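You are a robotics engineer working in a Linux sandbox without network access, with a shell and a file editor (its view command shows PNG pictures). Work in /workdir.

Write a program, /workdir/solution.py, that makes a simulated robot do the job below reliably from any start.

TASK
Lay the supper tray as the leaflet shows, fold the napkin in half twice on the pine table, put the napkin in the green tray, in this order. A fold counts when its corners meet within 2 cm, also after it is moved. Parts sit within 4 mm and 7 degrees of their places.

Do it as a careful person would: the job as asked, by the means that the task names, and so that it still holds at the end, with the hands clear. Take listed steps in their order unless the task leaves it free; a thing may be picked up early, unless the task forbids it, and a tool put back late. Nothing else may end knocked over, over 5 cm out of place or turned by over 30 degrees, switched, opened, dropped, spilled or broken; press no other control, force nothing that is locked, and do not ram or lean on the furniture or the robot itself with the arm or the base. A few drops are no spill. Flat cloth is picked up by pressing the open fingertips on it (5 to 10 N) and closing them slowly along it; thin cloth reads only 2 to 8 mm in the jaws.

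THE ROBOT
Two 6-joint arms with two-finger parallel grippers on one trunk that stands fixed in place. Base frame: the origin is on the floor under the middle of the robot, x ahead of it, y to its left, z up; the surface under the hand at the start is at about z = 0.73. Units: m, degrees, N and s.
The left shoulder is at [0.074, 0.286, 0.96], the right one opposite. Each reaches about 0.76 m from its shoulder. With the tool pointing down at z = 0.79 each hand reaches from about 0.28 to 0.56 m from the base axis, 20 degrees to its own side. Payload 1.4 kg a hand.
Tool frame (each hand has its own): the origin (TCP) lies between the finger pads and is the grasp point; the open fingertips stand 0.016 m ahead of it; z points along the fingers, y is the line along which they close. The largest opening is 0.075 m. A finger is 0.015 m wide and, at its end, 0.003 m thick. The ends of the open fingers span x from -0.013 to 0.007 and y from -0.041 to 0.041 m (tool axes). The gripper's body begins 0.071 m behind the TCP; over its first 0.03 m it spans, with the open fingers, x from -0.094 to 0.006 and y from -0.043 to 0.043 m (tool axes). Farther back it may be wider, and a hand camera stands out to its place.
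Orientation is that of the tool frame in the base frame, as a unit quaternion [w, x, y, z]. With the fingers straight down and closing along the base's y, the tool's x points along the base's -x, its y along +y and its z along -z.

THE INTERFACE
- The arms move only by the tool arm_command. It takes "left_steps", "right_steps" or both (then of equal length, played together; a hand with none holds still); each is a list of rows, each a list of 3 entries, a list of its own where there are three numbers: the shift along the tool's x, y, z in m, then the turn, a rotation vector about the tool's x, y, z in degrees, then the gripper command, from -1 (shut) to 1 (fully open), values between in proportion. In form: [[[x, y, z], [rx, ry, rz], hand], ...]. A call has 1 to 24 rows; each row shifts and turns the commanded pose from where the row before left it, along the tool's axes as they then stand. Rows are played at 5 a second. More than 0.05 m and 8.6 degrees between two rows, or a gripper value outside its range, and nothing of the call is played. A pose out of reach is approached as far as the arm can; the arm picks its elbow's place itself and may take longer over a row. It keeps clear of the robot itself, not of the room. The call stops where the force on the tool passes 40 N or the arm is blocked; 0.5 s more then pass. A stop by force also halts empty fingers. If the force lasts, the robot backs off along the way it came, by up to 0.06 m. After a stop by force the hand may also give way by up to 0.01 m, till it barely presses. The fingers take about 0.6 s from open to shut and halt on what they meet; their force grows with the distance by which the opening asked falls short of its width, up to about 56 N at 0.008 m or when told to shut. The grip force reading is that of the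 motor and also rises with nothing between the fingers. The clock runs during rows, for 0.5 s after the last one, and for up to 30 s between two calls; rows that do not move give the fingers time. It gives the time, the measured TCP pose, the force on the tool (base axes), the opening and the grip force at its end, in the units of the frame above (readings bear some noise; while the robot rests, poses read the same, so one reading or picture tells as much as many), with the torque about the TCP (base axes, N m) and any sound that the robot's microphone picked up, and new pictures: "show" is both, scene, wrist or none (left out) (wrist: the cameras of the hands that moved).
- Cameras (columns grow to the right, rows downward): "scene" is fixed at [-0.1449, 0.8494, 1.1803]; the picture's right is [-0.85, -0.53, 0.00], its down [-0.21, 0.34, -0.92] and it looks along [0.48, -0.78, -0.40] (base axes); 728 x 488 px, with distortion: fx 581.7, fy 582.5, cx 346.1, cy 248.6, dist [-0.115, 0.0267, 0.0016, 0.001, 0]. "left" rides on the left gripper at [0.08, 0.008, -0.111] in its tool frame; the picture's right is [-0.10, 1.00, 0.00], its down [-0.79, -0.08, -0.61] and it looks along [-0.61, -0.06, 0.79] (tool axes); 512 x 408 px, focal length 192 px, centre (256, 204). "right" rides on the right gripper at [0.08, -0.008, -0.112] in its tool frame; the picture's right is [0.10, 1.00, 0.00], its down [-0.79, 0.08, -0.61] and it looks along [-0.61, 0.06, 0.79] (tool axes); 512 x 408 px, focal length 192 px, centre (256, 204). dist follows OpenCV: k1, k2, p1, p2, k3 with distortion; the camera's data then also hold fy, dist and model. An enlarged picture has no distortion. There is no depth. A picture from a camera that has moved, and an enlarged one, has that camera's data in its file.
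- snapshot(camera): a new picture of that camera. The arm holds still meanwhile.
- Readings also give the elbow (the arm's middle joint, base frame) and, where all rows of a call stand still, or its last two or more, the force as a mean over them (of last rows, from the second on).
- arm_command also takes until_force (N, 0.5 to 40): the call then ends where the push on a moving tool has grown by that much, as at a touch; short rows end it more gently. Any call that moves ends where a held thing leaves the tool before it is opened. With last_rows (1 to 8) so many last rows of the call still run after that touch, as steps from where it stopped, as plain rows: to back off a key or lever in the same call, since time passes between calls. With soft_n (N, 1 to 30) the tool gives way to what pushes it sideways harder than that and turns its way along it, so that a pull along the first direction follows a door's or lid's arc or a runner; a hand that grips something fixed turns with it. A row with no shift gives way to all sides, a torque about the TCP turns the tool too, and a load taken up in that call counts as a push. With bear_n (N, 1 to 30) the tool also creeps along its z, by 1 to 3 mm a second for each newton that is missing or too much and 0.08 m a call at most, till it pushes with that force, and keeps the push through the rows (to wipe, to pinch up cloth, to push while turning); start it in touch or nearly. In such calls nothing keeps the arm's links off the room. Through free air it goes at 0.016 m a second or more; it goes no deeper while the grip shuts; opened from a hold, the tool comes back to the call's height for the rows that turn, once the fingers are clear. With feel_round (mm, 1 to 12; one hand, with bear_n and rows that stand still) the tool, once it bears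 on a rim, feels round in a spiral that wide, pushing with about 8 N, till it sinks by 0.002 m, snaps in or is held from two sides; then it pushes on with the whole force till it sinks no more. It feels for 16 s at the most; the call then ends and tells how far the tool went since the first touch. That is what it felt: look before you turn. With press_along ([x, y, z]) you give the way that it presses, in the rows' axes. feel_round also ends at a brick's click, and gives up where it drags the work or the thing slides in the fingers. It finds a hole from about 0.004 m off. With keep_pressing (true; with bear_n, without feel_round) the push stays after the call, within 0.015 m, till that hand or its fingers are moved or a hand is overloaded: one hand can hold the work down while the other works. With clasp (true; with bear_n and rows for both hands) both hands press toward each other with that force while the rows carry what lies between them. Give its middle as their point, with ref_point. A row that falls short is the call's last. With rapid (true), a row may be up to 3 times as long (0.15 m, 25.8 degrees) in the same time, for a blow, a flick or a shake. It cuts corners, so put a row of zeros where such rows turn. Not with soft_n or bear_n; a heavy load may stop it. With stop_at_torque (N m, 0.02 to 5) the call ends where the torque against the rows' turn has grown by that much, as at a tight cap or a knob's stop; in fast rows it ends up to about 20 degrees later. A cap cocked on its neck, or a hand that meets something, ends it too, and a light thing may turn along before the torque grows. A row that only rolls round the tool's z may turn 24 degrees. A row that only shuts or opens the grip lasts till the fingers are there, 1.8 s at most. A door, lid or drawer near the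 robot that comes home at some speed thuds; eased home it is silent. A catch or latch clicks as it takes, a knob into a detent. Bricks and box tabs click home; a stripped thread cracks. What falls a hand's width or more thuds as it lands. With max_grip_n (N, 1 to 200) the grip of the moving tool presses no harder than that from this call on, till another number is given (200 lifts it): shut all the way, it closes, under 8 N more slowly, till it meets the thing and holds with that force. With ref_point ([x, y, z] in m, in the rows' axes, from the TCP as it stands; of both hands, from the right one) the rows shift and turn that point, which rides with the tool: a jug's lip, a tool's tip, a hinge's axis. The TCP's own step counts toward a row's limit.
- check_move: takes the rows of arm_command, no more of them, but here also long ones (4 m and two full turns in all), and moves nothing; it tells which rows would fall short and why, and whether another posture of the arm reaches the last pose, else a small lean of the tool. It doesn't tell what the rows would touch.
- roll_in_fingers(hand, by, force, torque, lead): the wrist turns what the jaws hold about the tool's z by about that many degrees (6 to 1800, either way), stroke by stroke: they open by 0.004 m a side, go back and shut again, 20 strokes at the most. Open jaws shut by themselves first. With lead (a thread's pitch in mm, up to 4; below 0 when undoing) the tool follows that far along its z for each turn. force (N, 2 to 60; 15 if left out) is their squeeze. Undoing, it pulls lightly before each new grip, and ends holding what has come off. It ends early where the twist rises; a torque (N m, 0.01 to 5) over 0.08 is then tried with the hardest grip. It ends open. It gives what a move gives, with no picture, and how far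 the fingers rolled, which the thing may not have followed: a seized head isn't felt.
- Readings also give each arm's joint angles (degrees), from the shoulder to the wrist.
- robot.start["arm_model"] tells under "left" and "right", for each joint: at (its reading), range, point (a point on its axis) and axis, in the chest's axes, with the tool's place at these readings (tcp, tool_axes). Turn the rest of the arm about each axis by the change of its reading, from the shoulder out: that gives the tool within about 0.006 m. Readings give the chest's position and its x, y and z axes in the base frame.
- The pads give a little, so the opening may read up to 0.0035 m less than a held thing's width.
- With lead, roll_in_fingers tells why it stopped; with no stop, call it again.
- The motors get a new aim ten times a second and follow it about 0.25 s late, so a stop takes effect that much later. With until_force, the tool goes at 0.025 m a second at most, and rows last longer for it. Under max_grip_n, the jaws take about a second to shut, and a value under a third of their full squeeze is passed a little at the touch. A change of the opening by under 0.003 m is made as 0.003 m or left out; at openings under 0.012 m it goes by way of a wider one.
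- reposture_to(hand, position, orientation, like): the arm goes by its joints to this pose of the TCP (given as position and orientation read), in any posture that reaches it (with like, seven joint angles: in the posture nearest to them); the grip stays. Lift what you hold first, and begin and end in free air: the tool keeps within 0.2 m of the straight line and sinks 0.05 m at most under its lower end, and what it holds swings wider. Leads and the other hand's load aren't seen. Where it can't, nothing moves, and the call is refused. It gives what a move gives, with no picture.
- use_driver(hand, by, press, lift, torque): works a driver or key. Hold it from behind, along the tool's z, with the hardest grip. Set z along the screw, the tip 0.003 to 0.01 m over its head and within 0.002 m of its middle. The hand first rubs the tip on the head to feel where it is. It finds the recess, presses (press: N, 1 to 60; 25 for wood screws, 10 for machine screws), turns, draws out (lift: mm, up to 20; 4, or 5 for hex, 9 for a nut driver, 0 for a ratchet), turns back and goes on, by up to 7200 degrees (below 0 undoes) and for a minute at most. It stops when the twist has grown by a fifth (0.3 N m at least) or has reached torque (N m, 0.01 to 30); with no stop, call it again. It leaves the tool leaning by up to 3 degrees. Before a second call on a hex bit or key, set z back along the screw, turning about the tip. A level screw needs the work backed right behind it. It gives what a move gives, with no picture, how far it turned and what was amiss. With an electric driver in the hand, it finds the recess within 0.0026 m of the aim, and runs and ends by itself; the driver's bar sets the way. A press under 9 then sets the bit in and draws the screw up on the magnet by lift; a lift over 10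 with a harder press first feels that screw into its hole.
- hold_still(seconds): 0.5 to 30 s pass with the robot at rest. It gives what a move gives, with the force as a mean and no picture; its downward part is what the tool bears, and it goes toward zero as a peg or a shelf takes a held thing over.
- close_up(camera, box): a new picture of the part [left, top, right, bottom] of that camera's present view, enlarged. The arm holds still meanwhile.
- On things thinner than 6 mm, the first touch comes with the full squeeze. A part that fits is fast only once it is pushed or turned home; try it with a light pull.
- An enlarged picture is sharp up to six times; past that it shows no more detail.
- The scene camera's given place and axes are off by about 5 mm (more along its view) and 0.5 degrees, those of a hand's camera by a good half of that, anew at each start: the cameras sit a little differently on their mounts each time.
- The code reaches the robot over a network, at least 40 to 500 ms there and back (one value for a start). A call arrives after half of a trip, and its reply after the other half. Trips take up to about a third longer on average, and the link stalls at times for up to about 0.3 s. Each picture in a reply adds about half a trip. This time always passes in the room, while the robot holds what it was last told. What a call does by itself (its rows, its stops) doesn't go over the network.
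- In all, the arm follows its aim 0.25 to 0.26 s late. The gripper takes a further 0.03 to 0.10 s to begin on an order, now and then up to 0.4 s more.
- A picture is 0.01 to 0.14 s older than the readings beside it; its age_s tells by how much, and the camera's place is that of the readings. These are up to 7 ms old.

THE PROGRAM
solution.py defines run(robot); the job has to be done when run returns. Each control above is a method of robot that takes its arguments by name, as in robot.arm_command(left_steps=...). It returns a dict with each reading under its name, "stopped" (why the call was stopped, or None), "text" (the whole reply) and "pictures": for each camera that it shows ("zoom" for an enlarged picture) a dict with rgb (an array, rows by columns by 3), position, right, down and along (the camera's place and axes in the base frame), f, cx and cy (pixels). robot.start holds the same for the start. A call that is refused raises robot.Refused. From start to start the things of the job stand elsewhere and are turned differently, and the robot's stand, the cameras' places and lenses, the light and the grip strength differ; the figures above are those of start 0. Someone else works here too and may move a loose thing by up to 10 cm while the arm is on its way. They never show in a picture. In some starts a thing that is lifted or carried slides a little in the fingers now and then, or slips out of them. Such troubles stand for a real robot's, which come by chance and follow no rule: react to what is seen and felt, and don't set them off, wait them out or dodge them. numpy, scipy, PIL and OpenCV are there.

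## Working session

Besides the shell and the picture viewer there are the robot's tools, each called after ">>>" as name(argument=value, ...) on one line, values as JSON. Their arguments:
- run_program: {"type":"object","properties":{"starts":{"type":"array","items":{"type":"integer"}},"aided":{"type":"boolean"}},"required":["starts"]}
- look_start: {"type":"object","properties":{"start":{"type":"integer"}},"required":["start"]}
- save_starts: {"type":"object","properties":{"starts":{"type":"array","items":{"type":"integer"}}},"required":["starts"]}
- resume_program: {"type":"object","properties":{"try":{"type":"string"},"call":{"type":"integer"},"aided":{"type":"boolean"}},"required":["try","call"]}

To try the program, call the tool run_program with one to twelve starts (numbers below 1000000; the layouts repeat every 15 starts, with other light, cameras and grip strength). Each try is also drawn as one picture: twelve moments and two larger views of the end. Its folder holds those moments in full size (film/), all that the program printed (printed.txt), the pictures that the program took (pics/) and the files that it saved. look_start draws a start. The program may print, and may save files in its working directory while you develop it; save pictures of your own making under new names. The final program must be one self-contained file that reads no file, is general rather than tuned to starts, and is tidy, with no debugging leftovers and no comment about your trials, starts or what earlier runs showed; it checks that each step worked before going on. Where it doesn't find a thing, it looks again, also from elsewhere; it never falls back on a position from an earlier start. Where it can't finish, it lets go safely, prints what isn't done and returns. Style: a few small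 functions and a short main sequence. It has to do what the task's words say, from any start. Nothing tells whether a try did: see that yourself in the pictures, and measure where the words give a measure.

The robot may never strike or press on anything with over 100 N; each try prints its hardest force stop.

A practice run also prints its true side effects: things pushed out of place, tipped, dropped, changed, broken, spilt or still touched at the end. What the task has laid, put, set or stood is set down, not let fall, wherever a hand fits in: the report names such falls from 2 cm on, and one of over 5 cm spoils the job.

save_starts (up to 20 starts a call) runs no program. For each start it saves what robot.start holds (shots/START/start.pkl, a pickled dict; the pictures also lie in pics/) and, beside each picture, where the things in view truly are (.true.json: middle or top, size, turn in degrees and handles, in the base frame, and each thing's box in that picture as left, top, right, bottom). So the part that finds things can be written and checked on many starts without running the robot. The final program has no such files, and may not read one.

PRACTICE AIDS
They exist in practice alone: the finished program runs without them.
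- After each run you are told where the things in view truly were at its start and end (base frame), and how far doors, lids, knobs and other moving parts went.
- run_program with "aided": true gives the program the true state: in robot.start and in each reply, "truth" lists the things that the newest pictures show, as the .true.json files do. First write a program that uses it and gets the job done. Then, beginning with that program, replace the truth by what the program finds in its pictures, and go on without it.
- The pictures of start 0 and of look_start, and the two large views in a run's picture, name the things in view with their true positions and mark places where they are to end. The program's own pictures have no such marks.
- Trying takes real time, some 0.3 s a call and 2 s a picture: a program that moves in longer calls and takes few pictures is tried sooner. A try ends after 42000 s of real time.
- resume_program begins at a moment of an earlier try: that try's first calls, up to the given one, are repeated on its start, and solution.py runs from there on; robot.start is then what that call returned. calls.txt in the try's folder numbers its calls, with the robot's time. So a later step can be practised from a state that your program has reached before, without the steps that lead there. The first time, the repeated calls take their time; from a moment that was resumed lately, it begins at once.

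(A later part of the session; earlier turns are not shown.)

```bash
cd /workdir; cat src/i_napkin.py
```

```text
# ---------------------------------------------------------------- spreading the napkin

# The napkin's corners in its own frame: far left, near left, near right, far right.
SQUARE = np.pad(rectangle(1, 1), ((0, 0), (0, 1)))


def cloth_points(masks, frame):
    """The points that the napkin covers, in a frame that lies on it or near it."""
    blue = ndimage.binary_opening(masks["cloth"])
    patches = ndimage.label(ndimage.binary_dilation(blue, iterations=5))[0]
    nearness = np.exp(-np.sum((GRID[blue] - frame[:2, 3]) ** 2, axis=1) / 0.25 ** 2) * (masks["blue"][blue] + 0.25)
    if nearness.sum() < 100:
        raise Failed("the napkin is not in sight")
    weights = np.bincount(patches[blue], nearness)
    blue &= (weights > 0.3 * weights.max())[patches]
    striped = ndimage.binary_dilation(blue, np.ones((1, 9))) & (masks["cloth"] | masks["white"])
    return (GRID[striped] - frame[:2, 3]) @ frame[:2, :2]


def expect_napkin(arms, near):
    arms[0].estimate.reset("napkin", near, [0.1] * 3)


def find_napkin(arms):
    """The napkin's corners, and which of them lie clear of other things."""
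    estimate, masks, corners = arms[0].estimate, overview(arms), []
    near = flat_pose(*estimate.get("napkin")[:2])
    near = near @ flat_pose(0, 0, 0, (cv2.minAreaRect(np.float32(cloth_points(masks, near)))[2] + 45) % 90 - 45)
    points = np.pad(cloth_points(masks, near), ((0, 0), (0, 1)))
    for way in SQUARE:
        around = points[np.linalg.norm(points - points[np.argmax(points @ way)], axis=1) < 0.025]
        corners.append(way * ((way * around).max(axis=0) + 0.0015))    # blur rounds the corner off
    corners = apply(near, corners)
    clear = box_gaps(estimate, corners + 0.01 * UP, ["green tray", "stand"]) > 0.003
    TRACE("corners", corners, clear)  # DEV
    return corners, clear


def frame_of(corners, model, weights=(1, 1, 1, 1)):
    """The level frame in which the model's corners come nearest to these."""
    middles = [np.average(points, axis=0, weights=weights) for points in (corners, model)]
    seen, own = ((points - middle) @ (1, 1j, 0) for points, middle in zip((corners, model), middles))
    return flat_pose(*middles[0], np.angle(np.sum(weights * seen * own.conj()), deg=True)) @ pose(-middles[1])


def free_place(estimate, half, gaps, wish, strain):
    """The frame near the wish where a rectangle keeps these gaps with least strain; how much it beats the wish."""
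    def cost(middles, yaw):
        total = 0.002 * np.sum((middles - wish[:2, 3]) ** 2, axis=1) + strain(middles, yaw)
        for name in gaps.keys() & estimate.slots.keys():
            other = estimate.where(name)
            axes = np.c_[flat_pose(0, 0, 0, yaw)[:2, :2], other[:2, :2]]
            apart = np.abs((middles - other[:2, 3]) @ axes) - np.abs(axes.T @ axes) @ np.r_[half, BOXES[name].half]
            total += np.maximum(gaps[name] - apart.max(axis=1), 0) ** 2 + 9 * np.minimum(apart.max(axis=1), 0) ** 2
        return np.sqrt(total.min()), *middles[total.argmin()], yaw

    nearby = GRID[np.abs(GRID - wish[:2, 3]).max(axis=2) < 0.15]
    least, x, y, yaw = min(cost(nearby, yaw) for yaw in range(-20, 26))
    return flat_pose(x, y, TABLE, yaw), cost(wish[None, :2, 3], yaw_of(wish[:3, 0]))[0] - least


def pull(ways):
    """Press each hand's fingertips on the cloth and draw it along one of that hand's ways, from begin to end."""
    starts, shifts, force = {}, {}, 5
    for arm, own in ways.items():
        choices = [([begin, end, begin + HOVER * UP, end + HOVER * UP],
                    pointing(yaw_of(end - arm.chain.points[0]) + arm.side * aside, tilt))
                   for begin, end in own for aside in (0, 30) for tilt in (15, 5, 25, 35, 45)]
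        (begin, end, *_), axes = easiest(arm, choices, 0.014)
        # The soft joints trail by some millimetres.
        starts[arm], shifts[arm] = tips_at(begin + CLOTH * UP, axes), end - begin + 0.007 * unit(end - begin)
    shares = np.linspace(0, 1, 3 + int(max(map(np.linalg.norm, shifts.values())) / 0.008))[1:]
    hover(starts, 0.014)
    press(starts, force)
    # Going ahead before going aside clears the tray's corner.
    stroke({arm: [(shifted(starts[arm], shift * share ** np.array([0.8, 1.5, 1])), arm.asked, force)
                  for share in shares] for arm, shift in shifts.items()})
    ease_off({arm: shifted(starts[arm], shift) for arm, shift in shifts.items()}, 0.008, 0.025, HOVER)


def stretch(arms, corners, place, pair):
    """Draw a left and a right corner of the napkin to where they belong when it lies flat in this place."""
    ways = {}
    for arm, i in zip(arms, pair):
        shift = apply(place, SQUARE[i] * NAPKIN / 2) - corners[i]
        spots = [corners[i] - place[:3, :3] @ (SQUARE[i] * (inset, 0.028, 0)) for inset in (0.028, 0.05, 0.075, 0.11)]
        ways[arm] = [(spot, spot + share * shift) for share in (1, 0.6) for spot in spots]
    pull(ways)


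def slide(arms, frame, place):
    """Draw the flat napkin from one place to the other."""
    ahead = (place - frame)[0, 3] > -0.005
    pull({arm: [(apply(frame, (x, y, 0)), apply(place, (x, y, 0)))
                for x in ((0.06, 0.09, 0.03, 0) if ahead else (-0.04, 0)) for y in sides]
          for arm, sides in zip(arms, ((0.09, 0.06), (-0.13,)))})


def free_corner(arm, corner):
    """Free a corner that is caught in the green tray's wall: pinch it short, and lever the fingers against the rim."""
    foot, wide, hardest, freed = pose(corner, arm.estimate.where("green tray")[:3, :3]), 0.052, 0.0, False

    def beside_wall(gap, opening, lean=-3):    # this lean puts the load on the finger that gathers
        return foot @ finger_at(np.array([0.014, -gap, CLOTH]), leaned(pointing(0, 10), -LEFT, lean), LEFT, opening)

    hover({arm: beside_wall(0.015, wide)}, wide)
    press({arm: beside_wall(0.015, wide)}, 7)
    stroke({arm: [(beside_wall(0.011, width), width, 7 if width > 0.01 else 2)
                  for width in [*np.linspace(wide, 0.016, 8)[1:], 0.008, 0, 0]]})
    TRACE("NOTE corner", arm.opening)  # DEV
    TRACE("tips", arm)  # DEV
    for torque in np.clip(np.arange(0, 3.6, 0.2), 0.7, 3):
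        lean, gap = -np.degrees(np.arcsin(arm.tool()[:3, 2] @ foot[:3, 1])), (corner - tip(arm)) @ foot[:3, 1]
        if lean > 63 or not holding(arm):
            break
        levering = bearing(arm, beside_wall(gap, 0, lean + 3), 10, -torque * foot[:3, 0])
        reply = play({arm: [(levering, 0.0)] * 2}, rapid=True)
        felt = reply[arm.hand + "_wrist_torque"] @ foot[:3, 0]
        hardest, freed = max(hardest, felt), felt < hardest - 0.35
        TRACE("NOTE lever", torque, round(lean, 1), arm.opening, round(gap * 1e3), round(felt, 2), round((tip(arm)[2] - TABLE) * 1e3), reply['left_force'], reply['stopped'])  # DEV
        if reply["stopped"] or freed:
            break
    arm.load = 0.0
    move({arm: [shifted(arm.tool(), (0, -0.022 if freed else -0.004, 0.008))]})
    grip([arm], 0.016)
    move({arm: [shifted(beside_wall(0.06, 0), HOVER * UP)]})
    TRACE("tips", arm)  # DEV
    TRACE("caught")  # DEV


def spread_napkin(arms, rucked=False):
    """Draw the napkin flat and clear of the other things; its frame."""
    def strain(middles, yaw):
        return (0.0009 * yaw) ** 2 + 0.4 * np.maximum(middles[:, 0] - 0.552, 0) ** 2

    estimate, model, corners, caught = arms[0].estimate, SQUARE * NAPKIN / 2, np.zeros((4, 3)), False
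    gaps = {"green tray": 0.018, "tray": 0.002, "stand": 0.006, "leaflet": 0.012}
    for pulls in range(10):
        before, (corners, clear) = corners, find_napkin(arms)
        frame = frame_of(corners, model, clear + 0.05)
        place, gain = free_place(estimate, model[0, :2], gaps, frame, strain)
        touching = box_gaps(estimate, corners, ["green tray"]) < 0.003
        stayed = touching & (np.linalg.norm(corners - before, axis=1) < 0.006)
        slack, *pair = max((clear[i] * clear[j] * (np.linalg.norm(model[i] - model[j])
                                                   - np.linalg.norm(corners[i] - corners[j])), i, j)
                           for i, j in itertools.product((0, 1), (2, 3)))
        # A corner that merely lies beside the wall lets the rest of the napkin come to its place.
        caught = stayed.any() and (caught or gain + slack > 0.017)
        TRACE("NOTE spread", np.round(difference(frame, place)[[0, 1, 5]] * [1e3, 1e3, 57.3]), "gain", round(gain * 1e3), "slack", round(slack * 1e3), pair, "caught" * int(caught))  # DEV
        if caught:
            free_corner(arms[0], corners[stayed][0])
        elif slack > 0.013 + 0.002 * pulls or (rucked and not pulls):
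            stretch(arms, corners, place, pair)
        elif gain > 0.01 + 0.001 * pulls or (touching & ~stayed).any():
            slide(arms, frame, place)
        else:
            return frame
        if touching.any():    # a caught corner drags the tray along
            estimate.put("green tray", estimate.where("green tray"), ON_TABLE)
    raise Failed("the napkin does not come to lie flat and free")
```

```bash
cd /workdir; cat src/b_models.py; cat dev/e44.py; cat dev/x.sh; cat dev/t150.py
```

```text
# ---------------------------------------------------------------- what things look like

class Edge(namedtuple("Edge", "rows outward colour top_only")):
    """The outermost of some rows of points, one under the other; its colour falls off outward.

    With top_only it counts only where the topmost row is outermost.
    """

    def seen_from(self, camera):
        rays = self.rows - camera[:3, 3]
        outermost = np.arctan2(np.sum(rays * self.outward, axis=2), -rays[..., 2]).argmax(axis=0)
        points = self.rows[outermost, np.arange(len(outermost))]
        return points, np.cross(UP, self.outward), ~(self.top_only & (outermost > 0))


class Silhouette(namedtuple("Silhouette", "body cover colour")):
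    """The outline of a convex body, where another one does not cover it."""

    def seen_from(self, camera):
        def flat(points):
            local = apply(np.linalg.inv(camera), points)
            return np.float32(1000 * local[:, :2] / local[:, 2:])

        corners = self.body[cv2.convexHull(flat(self.body), clockwise=True, returnPoints=False).ravel()]
        points = np.concatenate([np.linspace(a, b, 1 + int(np.linalg.norm(b - a) / 0.004), endpoint=False)
                                 for a, b in zip(corners, np.roll(corners, -1, axis=0))])
        ways, cover = np.roll(points, -1, axis=0) - points, cv2.convexHull(flat(self.cover))
        shown = [cv2.pointPolygonTest(cover, point.tolist(), True) < -5 for point in flat(points + ways / 2)]
        return points + ways / 2, unit(ways), np.array(shown)


PINE_WARMTH, PINE_TINT, PINE_LIGHT = 0.39, 0.04, 115
CONTRAST = {
    "red": lambda r, g, b: r - 1.6 * g + 0.45 * b,
    "gold": lambda r, g, b: g - 0.6 * b,
    "green": lambda r, g, b: (1.5 * g - r - 0.5 * b) * 70 / (g + 60),
    "celadon": lambda r, g, b: 1.6 * g - r,
    "navy": lambda r, g, b: b - r,
    "white": lambda r, g, b: np.minimum(r, b),
}


def lathed(profile):
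    return np.concatenate([circle(radius) + z * UP for radius, z in profile])


def round_edge(profile, colour, top_only=False, centre=(0, 0), sense=1):
    return Edge(lathed(profile).reshape(len(profile), -1, 3) + (*centre, 0), sense * circle(1.0), colour, top_only)


def straight_edges(corners, heights, colour, trim, top_only=False):
    """The sides of an anticlockwise polygon, without its corners."""
    corners, edges = np.pad(corners, ((0, 0), (0, 1))), []
    for a, b in zip(corners, np.roll(corners, -1, axis=0)):
        along, count = unit(b - a), max(6, int(np.linalg.norm(b - a) / 0.008))
        rows = np.array([np.linspace(a + trim * along, b - trim * along, count) + z * UP for z in heights])
        edges.append(Edge(rows, np.tile(np.cross(along, UP), (count, 1)), colour, top_only))
    return edges


def rectangle(x, y):
    return np.array([(x, y), (-x, y), (-x, -y), (x, -y)])


TRAY_HALF, TRAY_FLOOR, REST_TOP = (0.085, 0.1375), 0.005, 0.0195
# The ears and the bed of a chopstick rest: their middle along x, half their length, and their height.
REST = [(-0.07, 0.002, 0.025), (-0.056, 0.012, REST_TOP), (-0.042, 0.002, 0.025)]
GREEN_HALF, GREEN_RIM = 0.105, 0.030
STICK_HALF, STICK_THICK, STAND_TOP = 0.1053, 0.007, 0.0135
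NAPKIN, CLOTH = 0.322, 0.0013

# What stands in the hands' way: half its ground plan, its height, and how much it leans back.
Box = namedtuple("Box", "half height slope")
BOXES = {
    "tray": Box(TRAY_HALF, 0.012, 0),
    "green tray": Box((GREEN_HALF, GREEN_HALF), GREEN_RIM, 0),
    "stand": Box((0.032, 0.095), 0.02, 0),
    "leaflet": Box((0.09, 0.21), 0.27, 0.7),
}

# The rim's radius and height, the same for points down the wall, and the radius of the foot.
Vessel = namedtuple("Vessel", "radius height wall foot colour")
VESSELS = {
    "rice bowl": Vessel(0.0497, 0.0545, [(0.0497, 0.0545), (0.043, 0.023)], 0.0243, "white"),
    "relish dish": Vessel(0.0287, 0.0265, [(0.0265, 0.0265), (0.0287, 0.0255), (0.0273, 0.013)], 0.0182, "green"),
    "tea cup": Vessel(0.0267, 0.0575, [(0.0267, 0.0575), (0.0255, 0.02), (0.0248, 0.014)], 0.0201, "navy"),
}
FOOT, RING = 0.006, 0.0043    # the height of the feet, and how far outside them the tray's gold rings run
STICKS = ("first chopstick", "second chopstick")

# The leaflet's steps, as places in the tray's frame: x away from the diner, y to the diner's left.
PLACES = {
    "rice bowl": (0.0225, 0.078, TRAY_FLOOR),
    "relish dish": (0.030, -0.018, TRAY_FLOOR),
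    "tea cup": (0.030, -0.094, TRAY_FLOOR),
    "first chopstick": (-0.061, 0, REST_TOP + STICK_THICK / 2),
    "second chopstick": (-0.05, 0, REST_TOP + STICK_THICK / 2),
}
# The jaws' opening before a thing is taken, while it is held, and to let it go.
OPENINGS = {"rice bowl": (0.03, 0.005, 0.02), "relish dish": (WIDE, 0.057, 0.068),
            "tea cup": (WIDE, 0.053, 0.066), **dict.fromkeys(STICKS, (0.018, 0.006, 0.0095))}

STICK_PLAN = rectangle(0.003, STICK_HALF) * [(0.8, 1), (0.8, 1), (1.17, 1), (1.17, 1)]
# A chopstick's outline, and that of its top alone for when its sides are in the shade. The third edge is the thick end.
STICK_OUTLINES = [straight_edges(STICK_PLAN, heights, "white", 0.001) for heights in ((0.003, -0.003), (0.003,))]
BODIES = {**{name: lathed([*v.wall, (v.foot, 0)]) for name, v in VESSELS.items()},
          **dict.fromkeys(STICKS, np.concatenate([side.rows[0] for side in STICK_OUTLINES[0]]))}
EDGES = {
    # The vessels are known by their rims alone, as their glossy walls mirror what they stand on.
    "rice bowl": [round_edge([VESSELS["rice bowl"][:2]], "white")],
    "relish dish": [round_edge([VESSELS["relish dish"][:2]], "celadon")],
    "tea cup": [round_edge([(0.0267, 0.0575), (0.0255, 0.013)], "navy", True),
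                round_edge([(0.0235, 0.0575)], "navy", sense=-1)],
    "tray": straight_edges(rectangle(*TRAY_HALF), (0.013, 0.004), "red", 0.016)
    + [round_edge([(v.foot + RING + sense * 0.002, z) for z in (0.010, TRAY_FLOOR)], "gold", True,
                  PLACES[name][:2], sense) for name, v in VESSELS.items() for sense in (1, -1)]
    + [side for (x, half, top), y in itertools.product(REST, (-0.06, 0.06))
       for side in straight_edges(rectangle(half, 0.0046) + (x, y), (top, TRAY_FLOOR), "gold", 0.0015, True)[::2]],
    "green tray": straight_edges(rectangle(GREEN_HALF, GREEN_HALF), (GREEN_RIM, 0), "green", 0.02, True),
}


def side_edges(name):
    """Of a vessel that shows from the side, as it does in the hand, all of the outline is used."""
    vessel = VESSELS[name]
    body, foot = (lathed([*part, (vessel.foot, FOOT)]) for part in (vessel.wall, [(vessel.foot, 0)]))
    return [Silhouette(body, foot, vessel.colour), Silhouette(foot, body, vessel.colour), *EDGES[name][1:]]


# Convex pieces of the gripper in the tool's frame; a finger's y counts from its inner face.
FINGER = [
    [(0.006, 0, TIP), (0.006, 0.003, TIP), (-0.009, 0, TIP), (-0.009, 0.003, TIP),
     (0.006, 0, -0.056), (0.006, 0.022, -0.056), (-0.05, 0, -0.056), (-0.05, 0.022, -0.056)],
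    [(-0.009, 0, TIP), (-0.094, 0, -0.05), (-0.094, 0.008, -0.056), (0, 0, -0.056), (0, 0.02, -0.056)],
]
PALM = list(itertools.product((-0.09, 0.006), (-0.05, 0.05), (-0.056, -0.1)))
WRIST = [list(itertools.product((0.0, 0.1), (-0.025, 0.025), (-0.1, -0.135))),
         list(itertools.product((-0.09, 0.0), (-0.045, 0.045), (-0.1, -0.2)))]
FINGER_END = np.array([(0.005, 0.0077, -0.012), (0.006, 0.0027, 0.015), (0.006, 0.0002, TIP),
                       (-0.008, 0.0002, TIP), (-0.02, 0.0002, 0.004)])


def gripper_pieces(opening):
    return [(np.array(piece) + [0, opening / 2, 0]) * [1, side, 1]
            for piece in FINGER for side in (1, -1)] + [np.array(PALM)]


S = {397: ([[626, 30], [468, 8], [517, -317], [673, -300]], (-4, 1)), 383: ([[550, 33], [397, 36], [392, -291], [545, -298]], (-4, -1))}
def main(r):
    import inspect
    arms, k = resume(r); left, right = arms; right.asked = 0.0
    corners = np.c_[A(S[k][0]) / 1e3, [TABLE] * 4]
    strip = frame_of(corners, SQUARE * (0.48, 1, 0) * NAPKIN / 2)
    G = globals(); text = SCOOP.replace('(0.002, 0.00205, 1), ', '').replace('def scoop_end', 'def scoop_rest'); exec(text, G)
    def scoop(arm, end):
        end = end @ pose((*(A(S[k][1]) / 1e3), 0))
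        if V['back'][k]: steer({arm: shifted(arm.tool(), -V['back'][k] * end[:3, 1])})
        TRACE('tips', arm); TRACE('napkin', 'pushed')
        grip([arm], 0.022, 2); move({arm: [shifted(arm.tool(), HOVER * UP)]}, step=0.012)
        return scoop_rest(arm, end)
    old = G['find_folded'], G['crease']
    G.update(find_folded=lambda *a: strip, crease=lambda *a: None, scoop_end=scoop)
    fold_along(arms)
    G.update(find_folded=old[0], crease=old[1])
    edge = find_folded(arms, (0.48, 0.51), 0.05) @ pose(NAPKIN / 4 * LEFT)
    TRACE('napkin', 'FOLD2')
    crease(right, edge, [(x, -0.02) for x in (0.04, -0.04, 0)], 0, 0.014)
    TRACE('napkin', 'creased')
SCOOP = 'def scoop_end(arm, end):\n    """Gather both layers at this frame\'s origin: one finger holds them down, the other sweeps in from the table.\n\n    It tells the hand\'s axes, and how far beyond the strip\'s middle line the hand holds.\n    """\n    wide, narrow, force, depth = 0.052, 0.022, 6, 0.044\n    axes = reaching(arm, [apply(end, (0, -0.02, height)) for height in (0, HOVER)],\n                    [end[:3, :3] @ pointing(0, tilt) for tilt in range(20, 36, 2)], wide)\n\n    def sweep(opening):\n        rolled = leaned(axes, -end[:3, 1], np.degrees(step / opening))\n        return finger_at(apply(end, (0, -depth, 2 * CLOTH)), rolled, -end[:3, 1], opening)\n\n    # A thin hold means that the cloth slid away under the inner finger, so that finger is then set lower.\n    for step, thinnest, straight_hem in ((0.002, 0.00205, 1), (0.001, 0.0018, 0), (0.0014, 0.0014, 0)):\n        end = end @ pose(end_of_strip(hover({arm: sweep(wide)}, wide)[arm], end, 1) * (straight_hem, 1, 1))\n        press({arm: sweep(wide)}, force)\n        feel_height(arm, CLOTH)\n        TRACE("tips", arm)  # DEV\n        stroke({arm: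 [(sweep(opening), opening, force) for opening in np.linspace(wide, narrow, 8)[1:]]})\n        ease_off({arm: advanced(arm.tool(), 0.3 * difference(arm.tool(), sweep(narrow)))}, 0.004, 0.008)\n        TRACE("tips", arm)  # DEV\n        shut([arm], 0.007)\n        for _ in range(3):\n            if arm.opening > 0.004:    # the hem stands across the jaws; it turns when they move off it\n                grip([arm], 0.018, 2)\n                steer({arm: shifted(arm.tool(), 0.006 * end[:3, 0])})\n                grip([arm], 0.0, 3)\n                thinnest = min(thinnest, 0.0018)\n                TRACE("NOTE unjam", round(arm.opening * 1e3, 1))  # DEV\n        TRACE("tips", arm)  # DEV\n        TRACE("picture0", arm)  # DEV\n        TRACE("napkin", "scooped")  # DEV\n        if thinnest < arm.opening < 0.004 and not layer_left(arm, end):\n            return axes, (tip(arm) - end[:3, 3]) @ end[:3, 0]\n        grip([arm], narrow, 2)\n        move({arm: [shifted(arm.tool(), HOVER * UP)]}, step=0.012)\n    raise Failed("the fingers do not hold the two layers neatly")\n\n\n'
#!/bin/bash
# x.sh exp.py 'V-dict' states...
echo "V = $2" > /workdir/dev/v.py; e=$1; shift; shift; python3 /workdir/dev/build.py $e+v.py "$@"
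"""seen ends of the sides after the pinch, against fold 1's result"""
import sys,glob,re,numpy as np,os
A=np.array
for d in sorted(sum((glob.glob('/workdir/runs/%s_*'%r) for r in sys.argv[1:]),[])):
    if not os.path.exists(d+'/out.txt'): continue
    L=open(d+'/out.txt').read().splitlines(); get=lambda l:A(eval(l[l.index('[['):l.index(']]')+2]))*1e3
    P=[i for i,l in enumerate(L) if 'napkin pinched' in l]; F=[get(l) for l in L if 'napkin FOLD1' in l]
    for i in P:
        c=get(L[i]); s=[[int(x) for x in l.split()[2:]] for l in L[i+1:i+12] if l.startswith('   side')][:2]
        b=[[int(x) for x in l.split()[2:]] for l in L[:i] if l.startswith('   side')][-2:]
        if len(s)<2: continue
        out=''
        if i==P[-1] and F: f=F[0]; out='-> c2-c1 %s c3-c0 %s'%((f[2]-f[1])[:2].round().astype(int),(f[3]-f[0])[:2].round().astype(int))
        print(d[-12:].replace('_start','_'),'L%-2d'%(int(d[-3:])%15),'before',[y-x for x,y in b],'after',s,[y-x for x,y in s],'true',round(np.linalg.norm(c[1]-c[2])),round(np.linalg.norm(c[0]-c[3])),L[i].split()[-2],out or 'rejected')
```

```bash
cd /workdir; cat src/e_survey.py; cat dev/t148.py; ls runs | tail -20; df -h /workdir | tail -1
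```

```text
# ---------------------------------------------------------------- looking round

# Poses (x, y, z, yaw, tilt, roll) of the left and the right hand, well above all that stands on the table.
LOOKOUTS = [
    ((0.33, 0.28, 0.93, 0, -5, 0), (0.30, -0.28, 0.93, 0, -5, 0)),
    ((0.38, 0.28, 0.90, 70, 5, 0), (0.36, -0.20, 0.88, -75, 10, 0)),
    ((0.35, -0.08, 0.90, -5, -5, -20), (0.45, -0.32, 0.93, 0, 0, 0)),
    ((0.40, 0.28, 0.88, -75, 15, 0), (0.38, -0.30, 0.88, 70, 15, 0)),
]
ON_TABLE = [0.05, 0.05, 1e-4, 1e-4, 1e-4, 0.2]    # how uncertain the place and the turn of a tray are at first
TRAYS = {"tray": ("red", TRAY_HALF, 0.008), "green tray": ("green", (GREEN_HALF, GREEN_HALF), 0.02)}


def lookout(x, y, z, *angles):
    return pose((x, y, z), pointing(*angles))


def find_tray(view, name, known):
    """Search the whole view for one of the trays; if its place is known, this tells the arm's errors."""
    estimate, (colour, half, height) = view.arm.estimate, TRAYS[name]
    masks = from_above(view, TABLE + height)
    score, x, y, yaw = best_match(masks[colour], ~masks[colour], masks["seen"], [rectangle(*half)], range(-40, 45, 8))
    TRACE("find", name, np.round([score, x, y, yaw], 3))  # DEV
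    if score < 0.5:
        return False
    before = estimate.mean.copy(), estimate.cov.copy(), dict(estimate.slots)
    if not known:
        estimate.put(name, flat_pose(x, y, TABLE, yaw), ON_TABLE)
    middle = view.pixels((x, y, TABLE))
    mean, _ = estimate.solve(lambda m: (view.pixels(estimate.get(name, m)[:3], view.camera(m)) - middle) / 4,
                             [view.arm.hand, name], estimate.mean, 99)
    if (known and fit(view, name, 0.014, mean=mean)) or fit(view, name, 0.025, mean=mean):
        return True
    estimate.mean, estimate.cov, estimate.slots = before
    return False


def find_wall(view):
    """Where the table ends to the right of the tray, counted from the tray's middle."""
    estimate, masks = view.arm.estimate, from_above(view)
    x, y = estimate.get("tray")[:2]
    rows, ys = np.abs(GRID[:, 0, 0] - x - 0.15) < 0.2, GRID[0, :, 1]
    bare = masks["wood"][rows].sum(axis=0) <= 0.25 * masks["seen"][rows].sum(axis=0)
    wall = ys[bare & (ys < y - TRAY_HALF[1] - 0.02)].max()
    TRACE("wall", wall - y)  # DEV
    return wall - y


def overview(arms):
    """The colour masks of the whole table, each half as the hand above it sees it."""
    estimate = arms[0].estimate
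    x = max(estimate.get("tray")[0] - 0.02, 0.27)
    y = (estimate.get("tray")[1] + estimate.get("green tray")[1]) / 2
    reply = move({arm: [lookout(x, y + 0.15 * arm.side, 1.03, -8 * arm.side, 15)] for arm in arms},
                 step=0.04, opening=WIDE, show="wrist")
    views = [View(arm, reply["pictures"][arm.hand]) for arm in arms]
    for view, (nearer, farther) in zip(views[::-1], itertools.permutations(TRAYS)):
        if not fit(view, nearer, 0.012):
            find_tray(view, nearer, False)
        fit(view, farther, 0.012)
    left, right = map(from_above, views)
    on_left = left["seen"] & ((GRID[..., 1] > y) | ~right["seen"])
    return {name: np.where(on_left, left[name], right[name]) for name in left if name != "rgb"}


def find_obstacles(estimate, masks):
    """Find the chopsticks' stand by its dark rails, and the leaflet by its lower edge."""
    ahead, left = np.moveaxis(GRID - estimate.get("tray")[:2], -1, 0)
    dark = masks["brown"] & (left > TRAY_HALF[1] + 0.01) & (ahead < 0.2)
    rails = [rectangle(0.014, 0.06), *(rectangle(0.035, 0.006) + (0, y) for y in (-0.063, 0.063))]
    score, x, y, yaw = best_match(dark, ~dark, masks["seen"], rails, range(-40, 41, 4))
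    TRACE("stand", np.round([score, x, y, yaw], 3))  # DEV
    if score > 0.25:
        estimate.put("stand", flat_pose(x, y, TABLE, yaw), [0.01] * 6)
    paper = ndimage.binary_opening(masks["white"], iterations=3) & (ahead > 0.2)
    foot = paper & np.roll(masks["wood"] | masks["cloth"], 7, axis=0)
    depth, width = BOXES["leaflet"].half
    score, x, y, yaw = best_match(foot, ~foot, masks["seen"], [rectangle(0.005, width)], range(-30, 31, 2))
    TRACE("leaflet", np.round([score, x, y, yaw], 3))  # DEV
    if score > 0.25:
        estimate.put("leaflet", flat_pose(x, y, TABLE, yaw) @ pose((depth - 0.007, 0, 0)), [0.01] * 6)


def survey(arms):
    """Look at the trays from several sides, which finds them and tells the arms' errors."""
    reply, known, walls, views = arms[0].robot.start, set(), [], {arm: [] for arm in arms}
    for poses in [None] + LOOKOUTS:
        if poses:
            reply = move({arm: [lookout(*p)] for arm, p in zip(arms, poses)}, show="wrist")
        for arm, nearest in zip(arms[::-1], TRAYS):
            view = View(arm, reply["pictures"][arm.hand])
            views[arm].append(view)
            for name in dict.fromkeys([nearest, "tray"]):
                if (name == nearest or name in known) and find_tray(view, name, name in known):
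                    known.add(name)
            if nearest == "tray" and "tray" in known:
                walls.append(find_wall(view))
    for arm in arms:
        view = View(arm, reply["pictures"][arm.hand])
        view.rgb = np.mean([v.rgb for v in views[arm]], axis=0)
        fit_fingers(view)
    if len(known) < len(TRAYS):
        raise Failed("the trays were not found")
    arm.estimate.reset("wall", arm.estimate.get("tray")[1] + np.median(walls), [0.01])
    find_obstacles(arm.estimate, overview(arms))


"""c1, c2 at the scoop and at the end of fold 2"""
import sys,glob,re,numpy as np
A=np.array
for d in sorted(sum((glob.glob('/workdir/runs/%s_*'%r) for r in sys.argv[1:]),[])):
    try: L=open(d+'/out.txt').read().splitlines()
    except OSError: continue
    def get(tag): return [(A(eval(l[l.index('[['):l.index(']]')+2]))*1e3, float(l[l.index(']]')+2:].split()[0])*1e3-730) for l in L if 'napkin '+tag in l]
    p,s,dn,f=get('pressed'),get('scooped'),get('down'),get('creased')
    if not(p and s and f): continue
    i=[k for k,l in enumerate(L) if 'napkin scooped' in l][-1]; held=[l for l in L[:i] if 'HELD' in l][-1].strip()
    P,S,F=p[0][0],s[-1][0],f[0][0]
    print(d.split('/')[-1].replace('start',''),int(d[-3:])%15,len(s),held,'c1',(S[1]-P[1]).round().astype(int),'c2',(S[2]-P[2]).round().astype(int),'top',round(s[-1][1]),'c1-c2',(P[1]-P[2]).round().astype(int)[:2],'end',(F[1]-F[0]).round().astype(int)[:2],(F[2]-F[0]).round().astype(int)[:2])
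104_start423
104_start424
104_start425
104_start426
104_start427
104_start428
104_start429
104_start430
105_start422
105_start427
105_start432
105_start433
105_start434
105_start435
105_start436
105_start437
105_start439
105_start440
105_start442
105_start457
/dev/vda        252G   17G   65G  21% /
```

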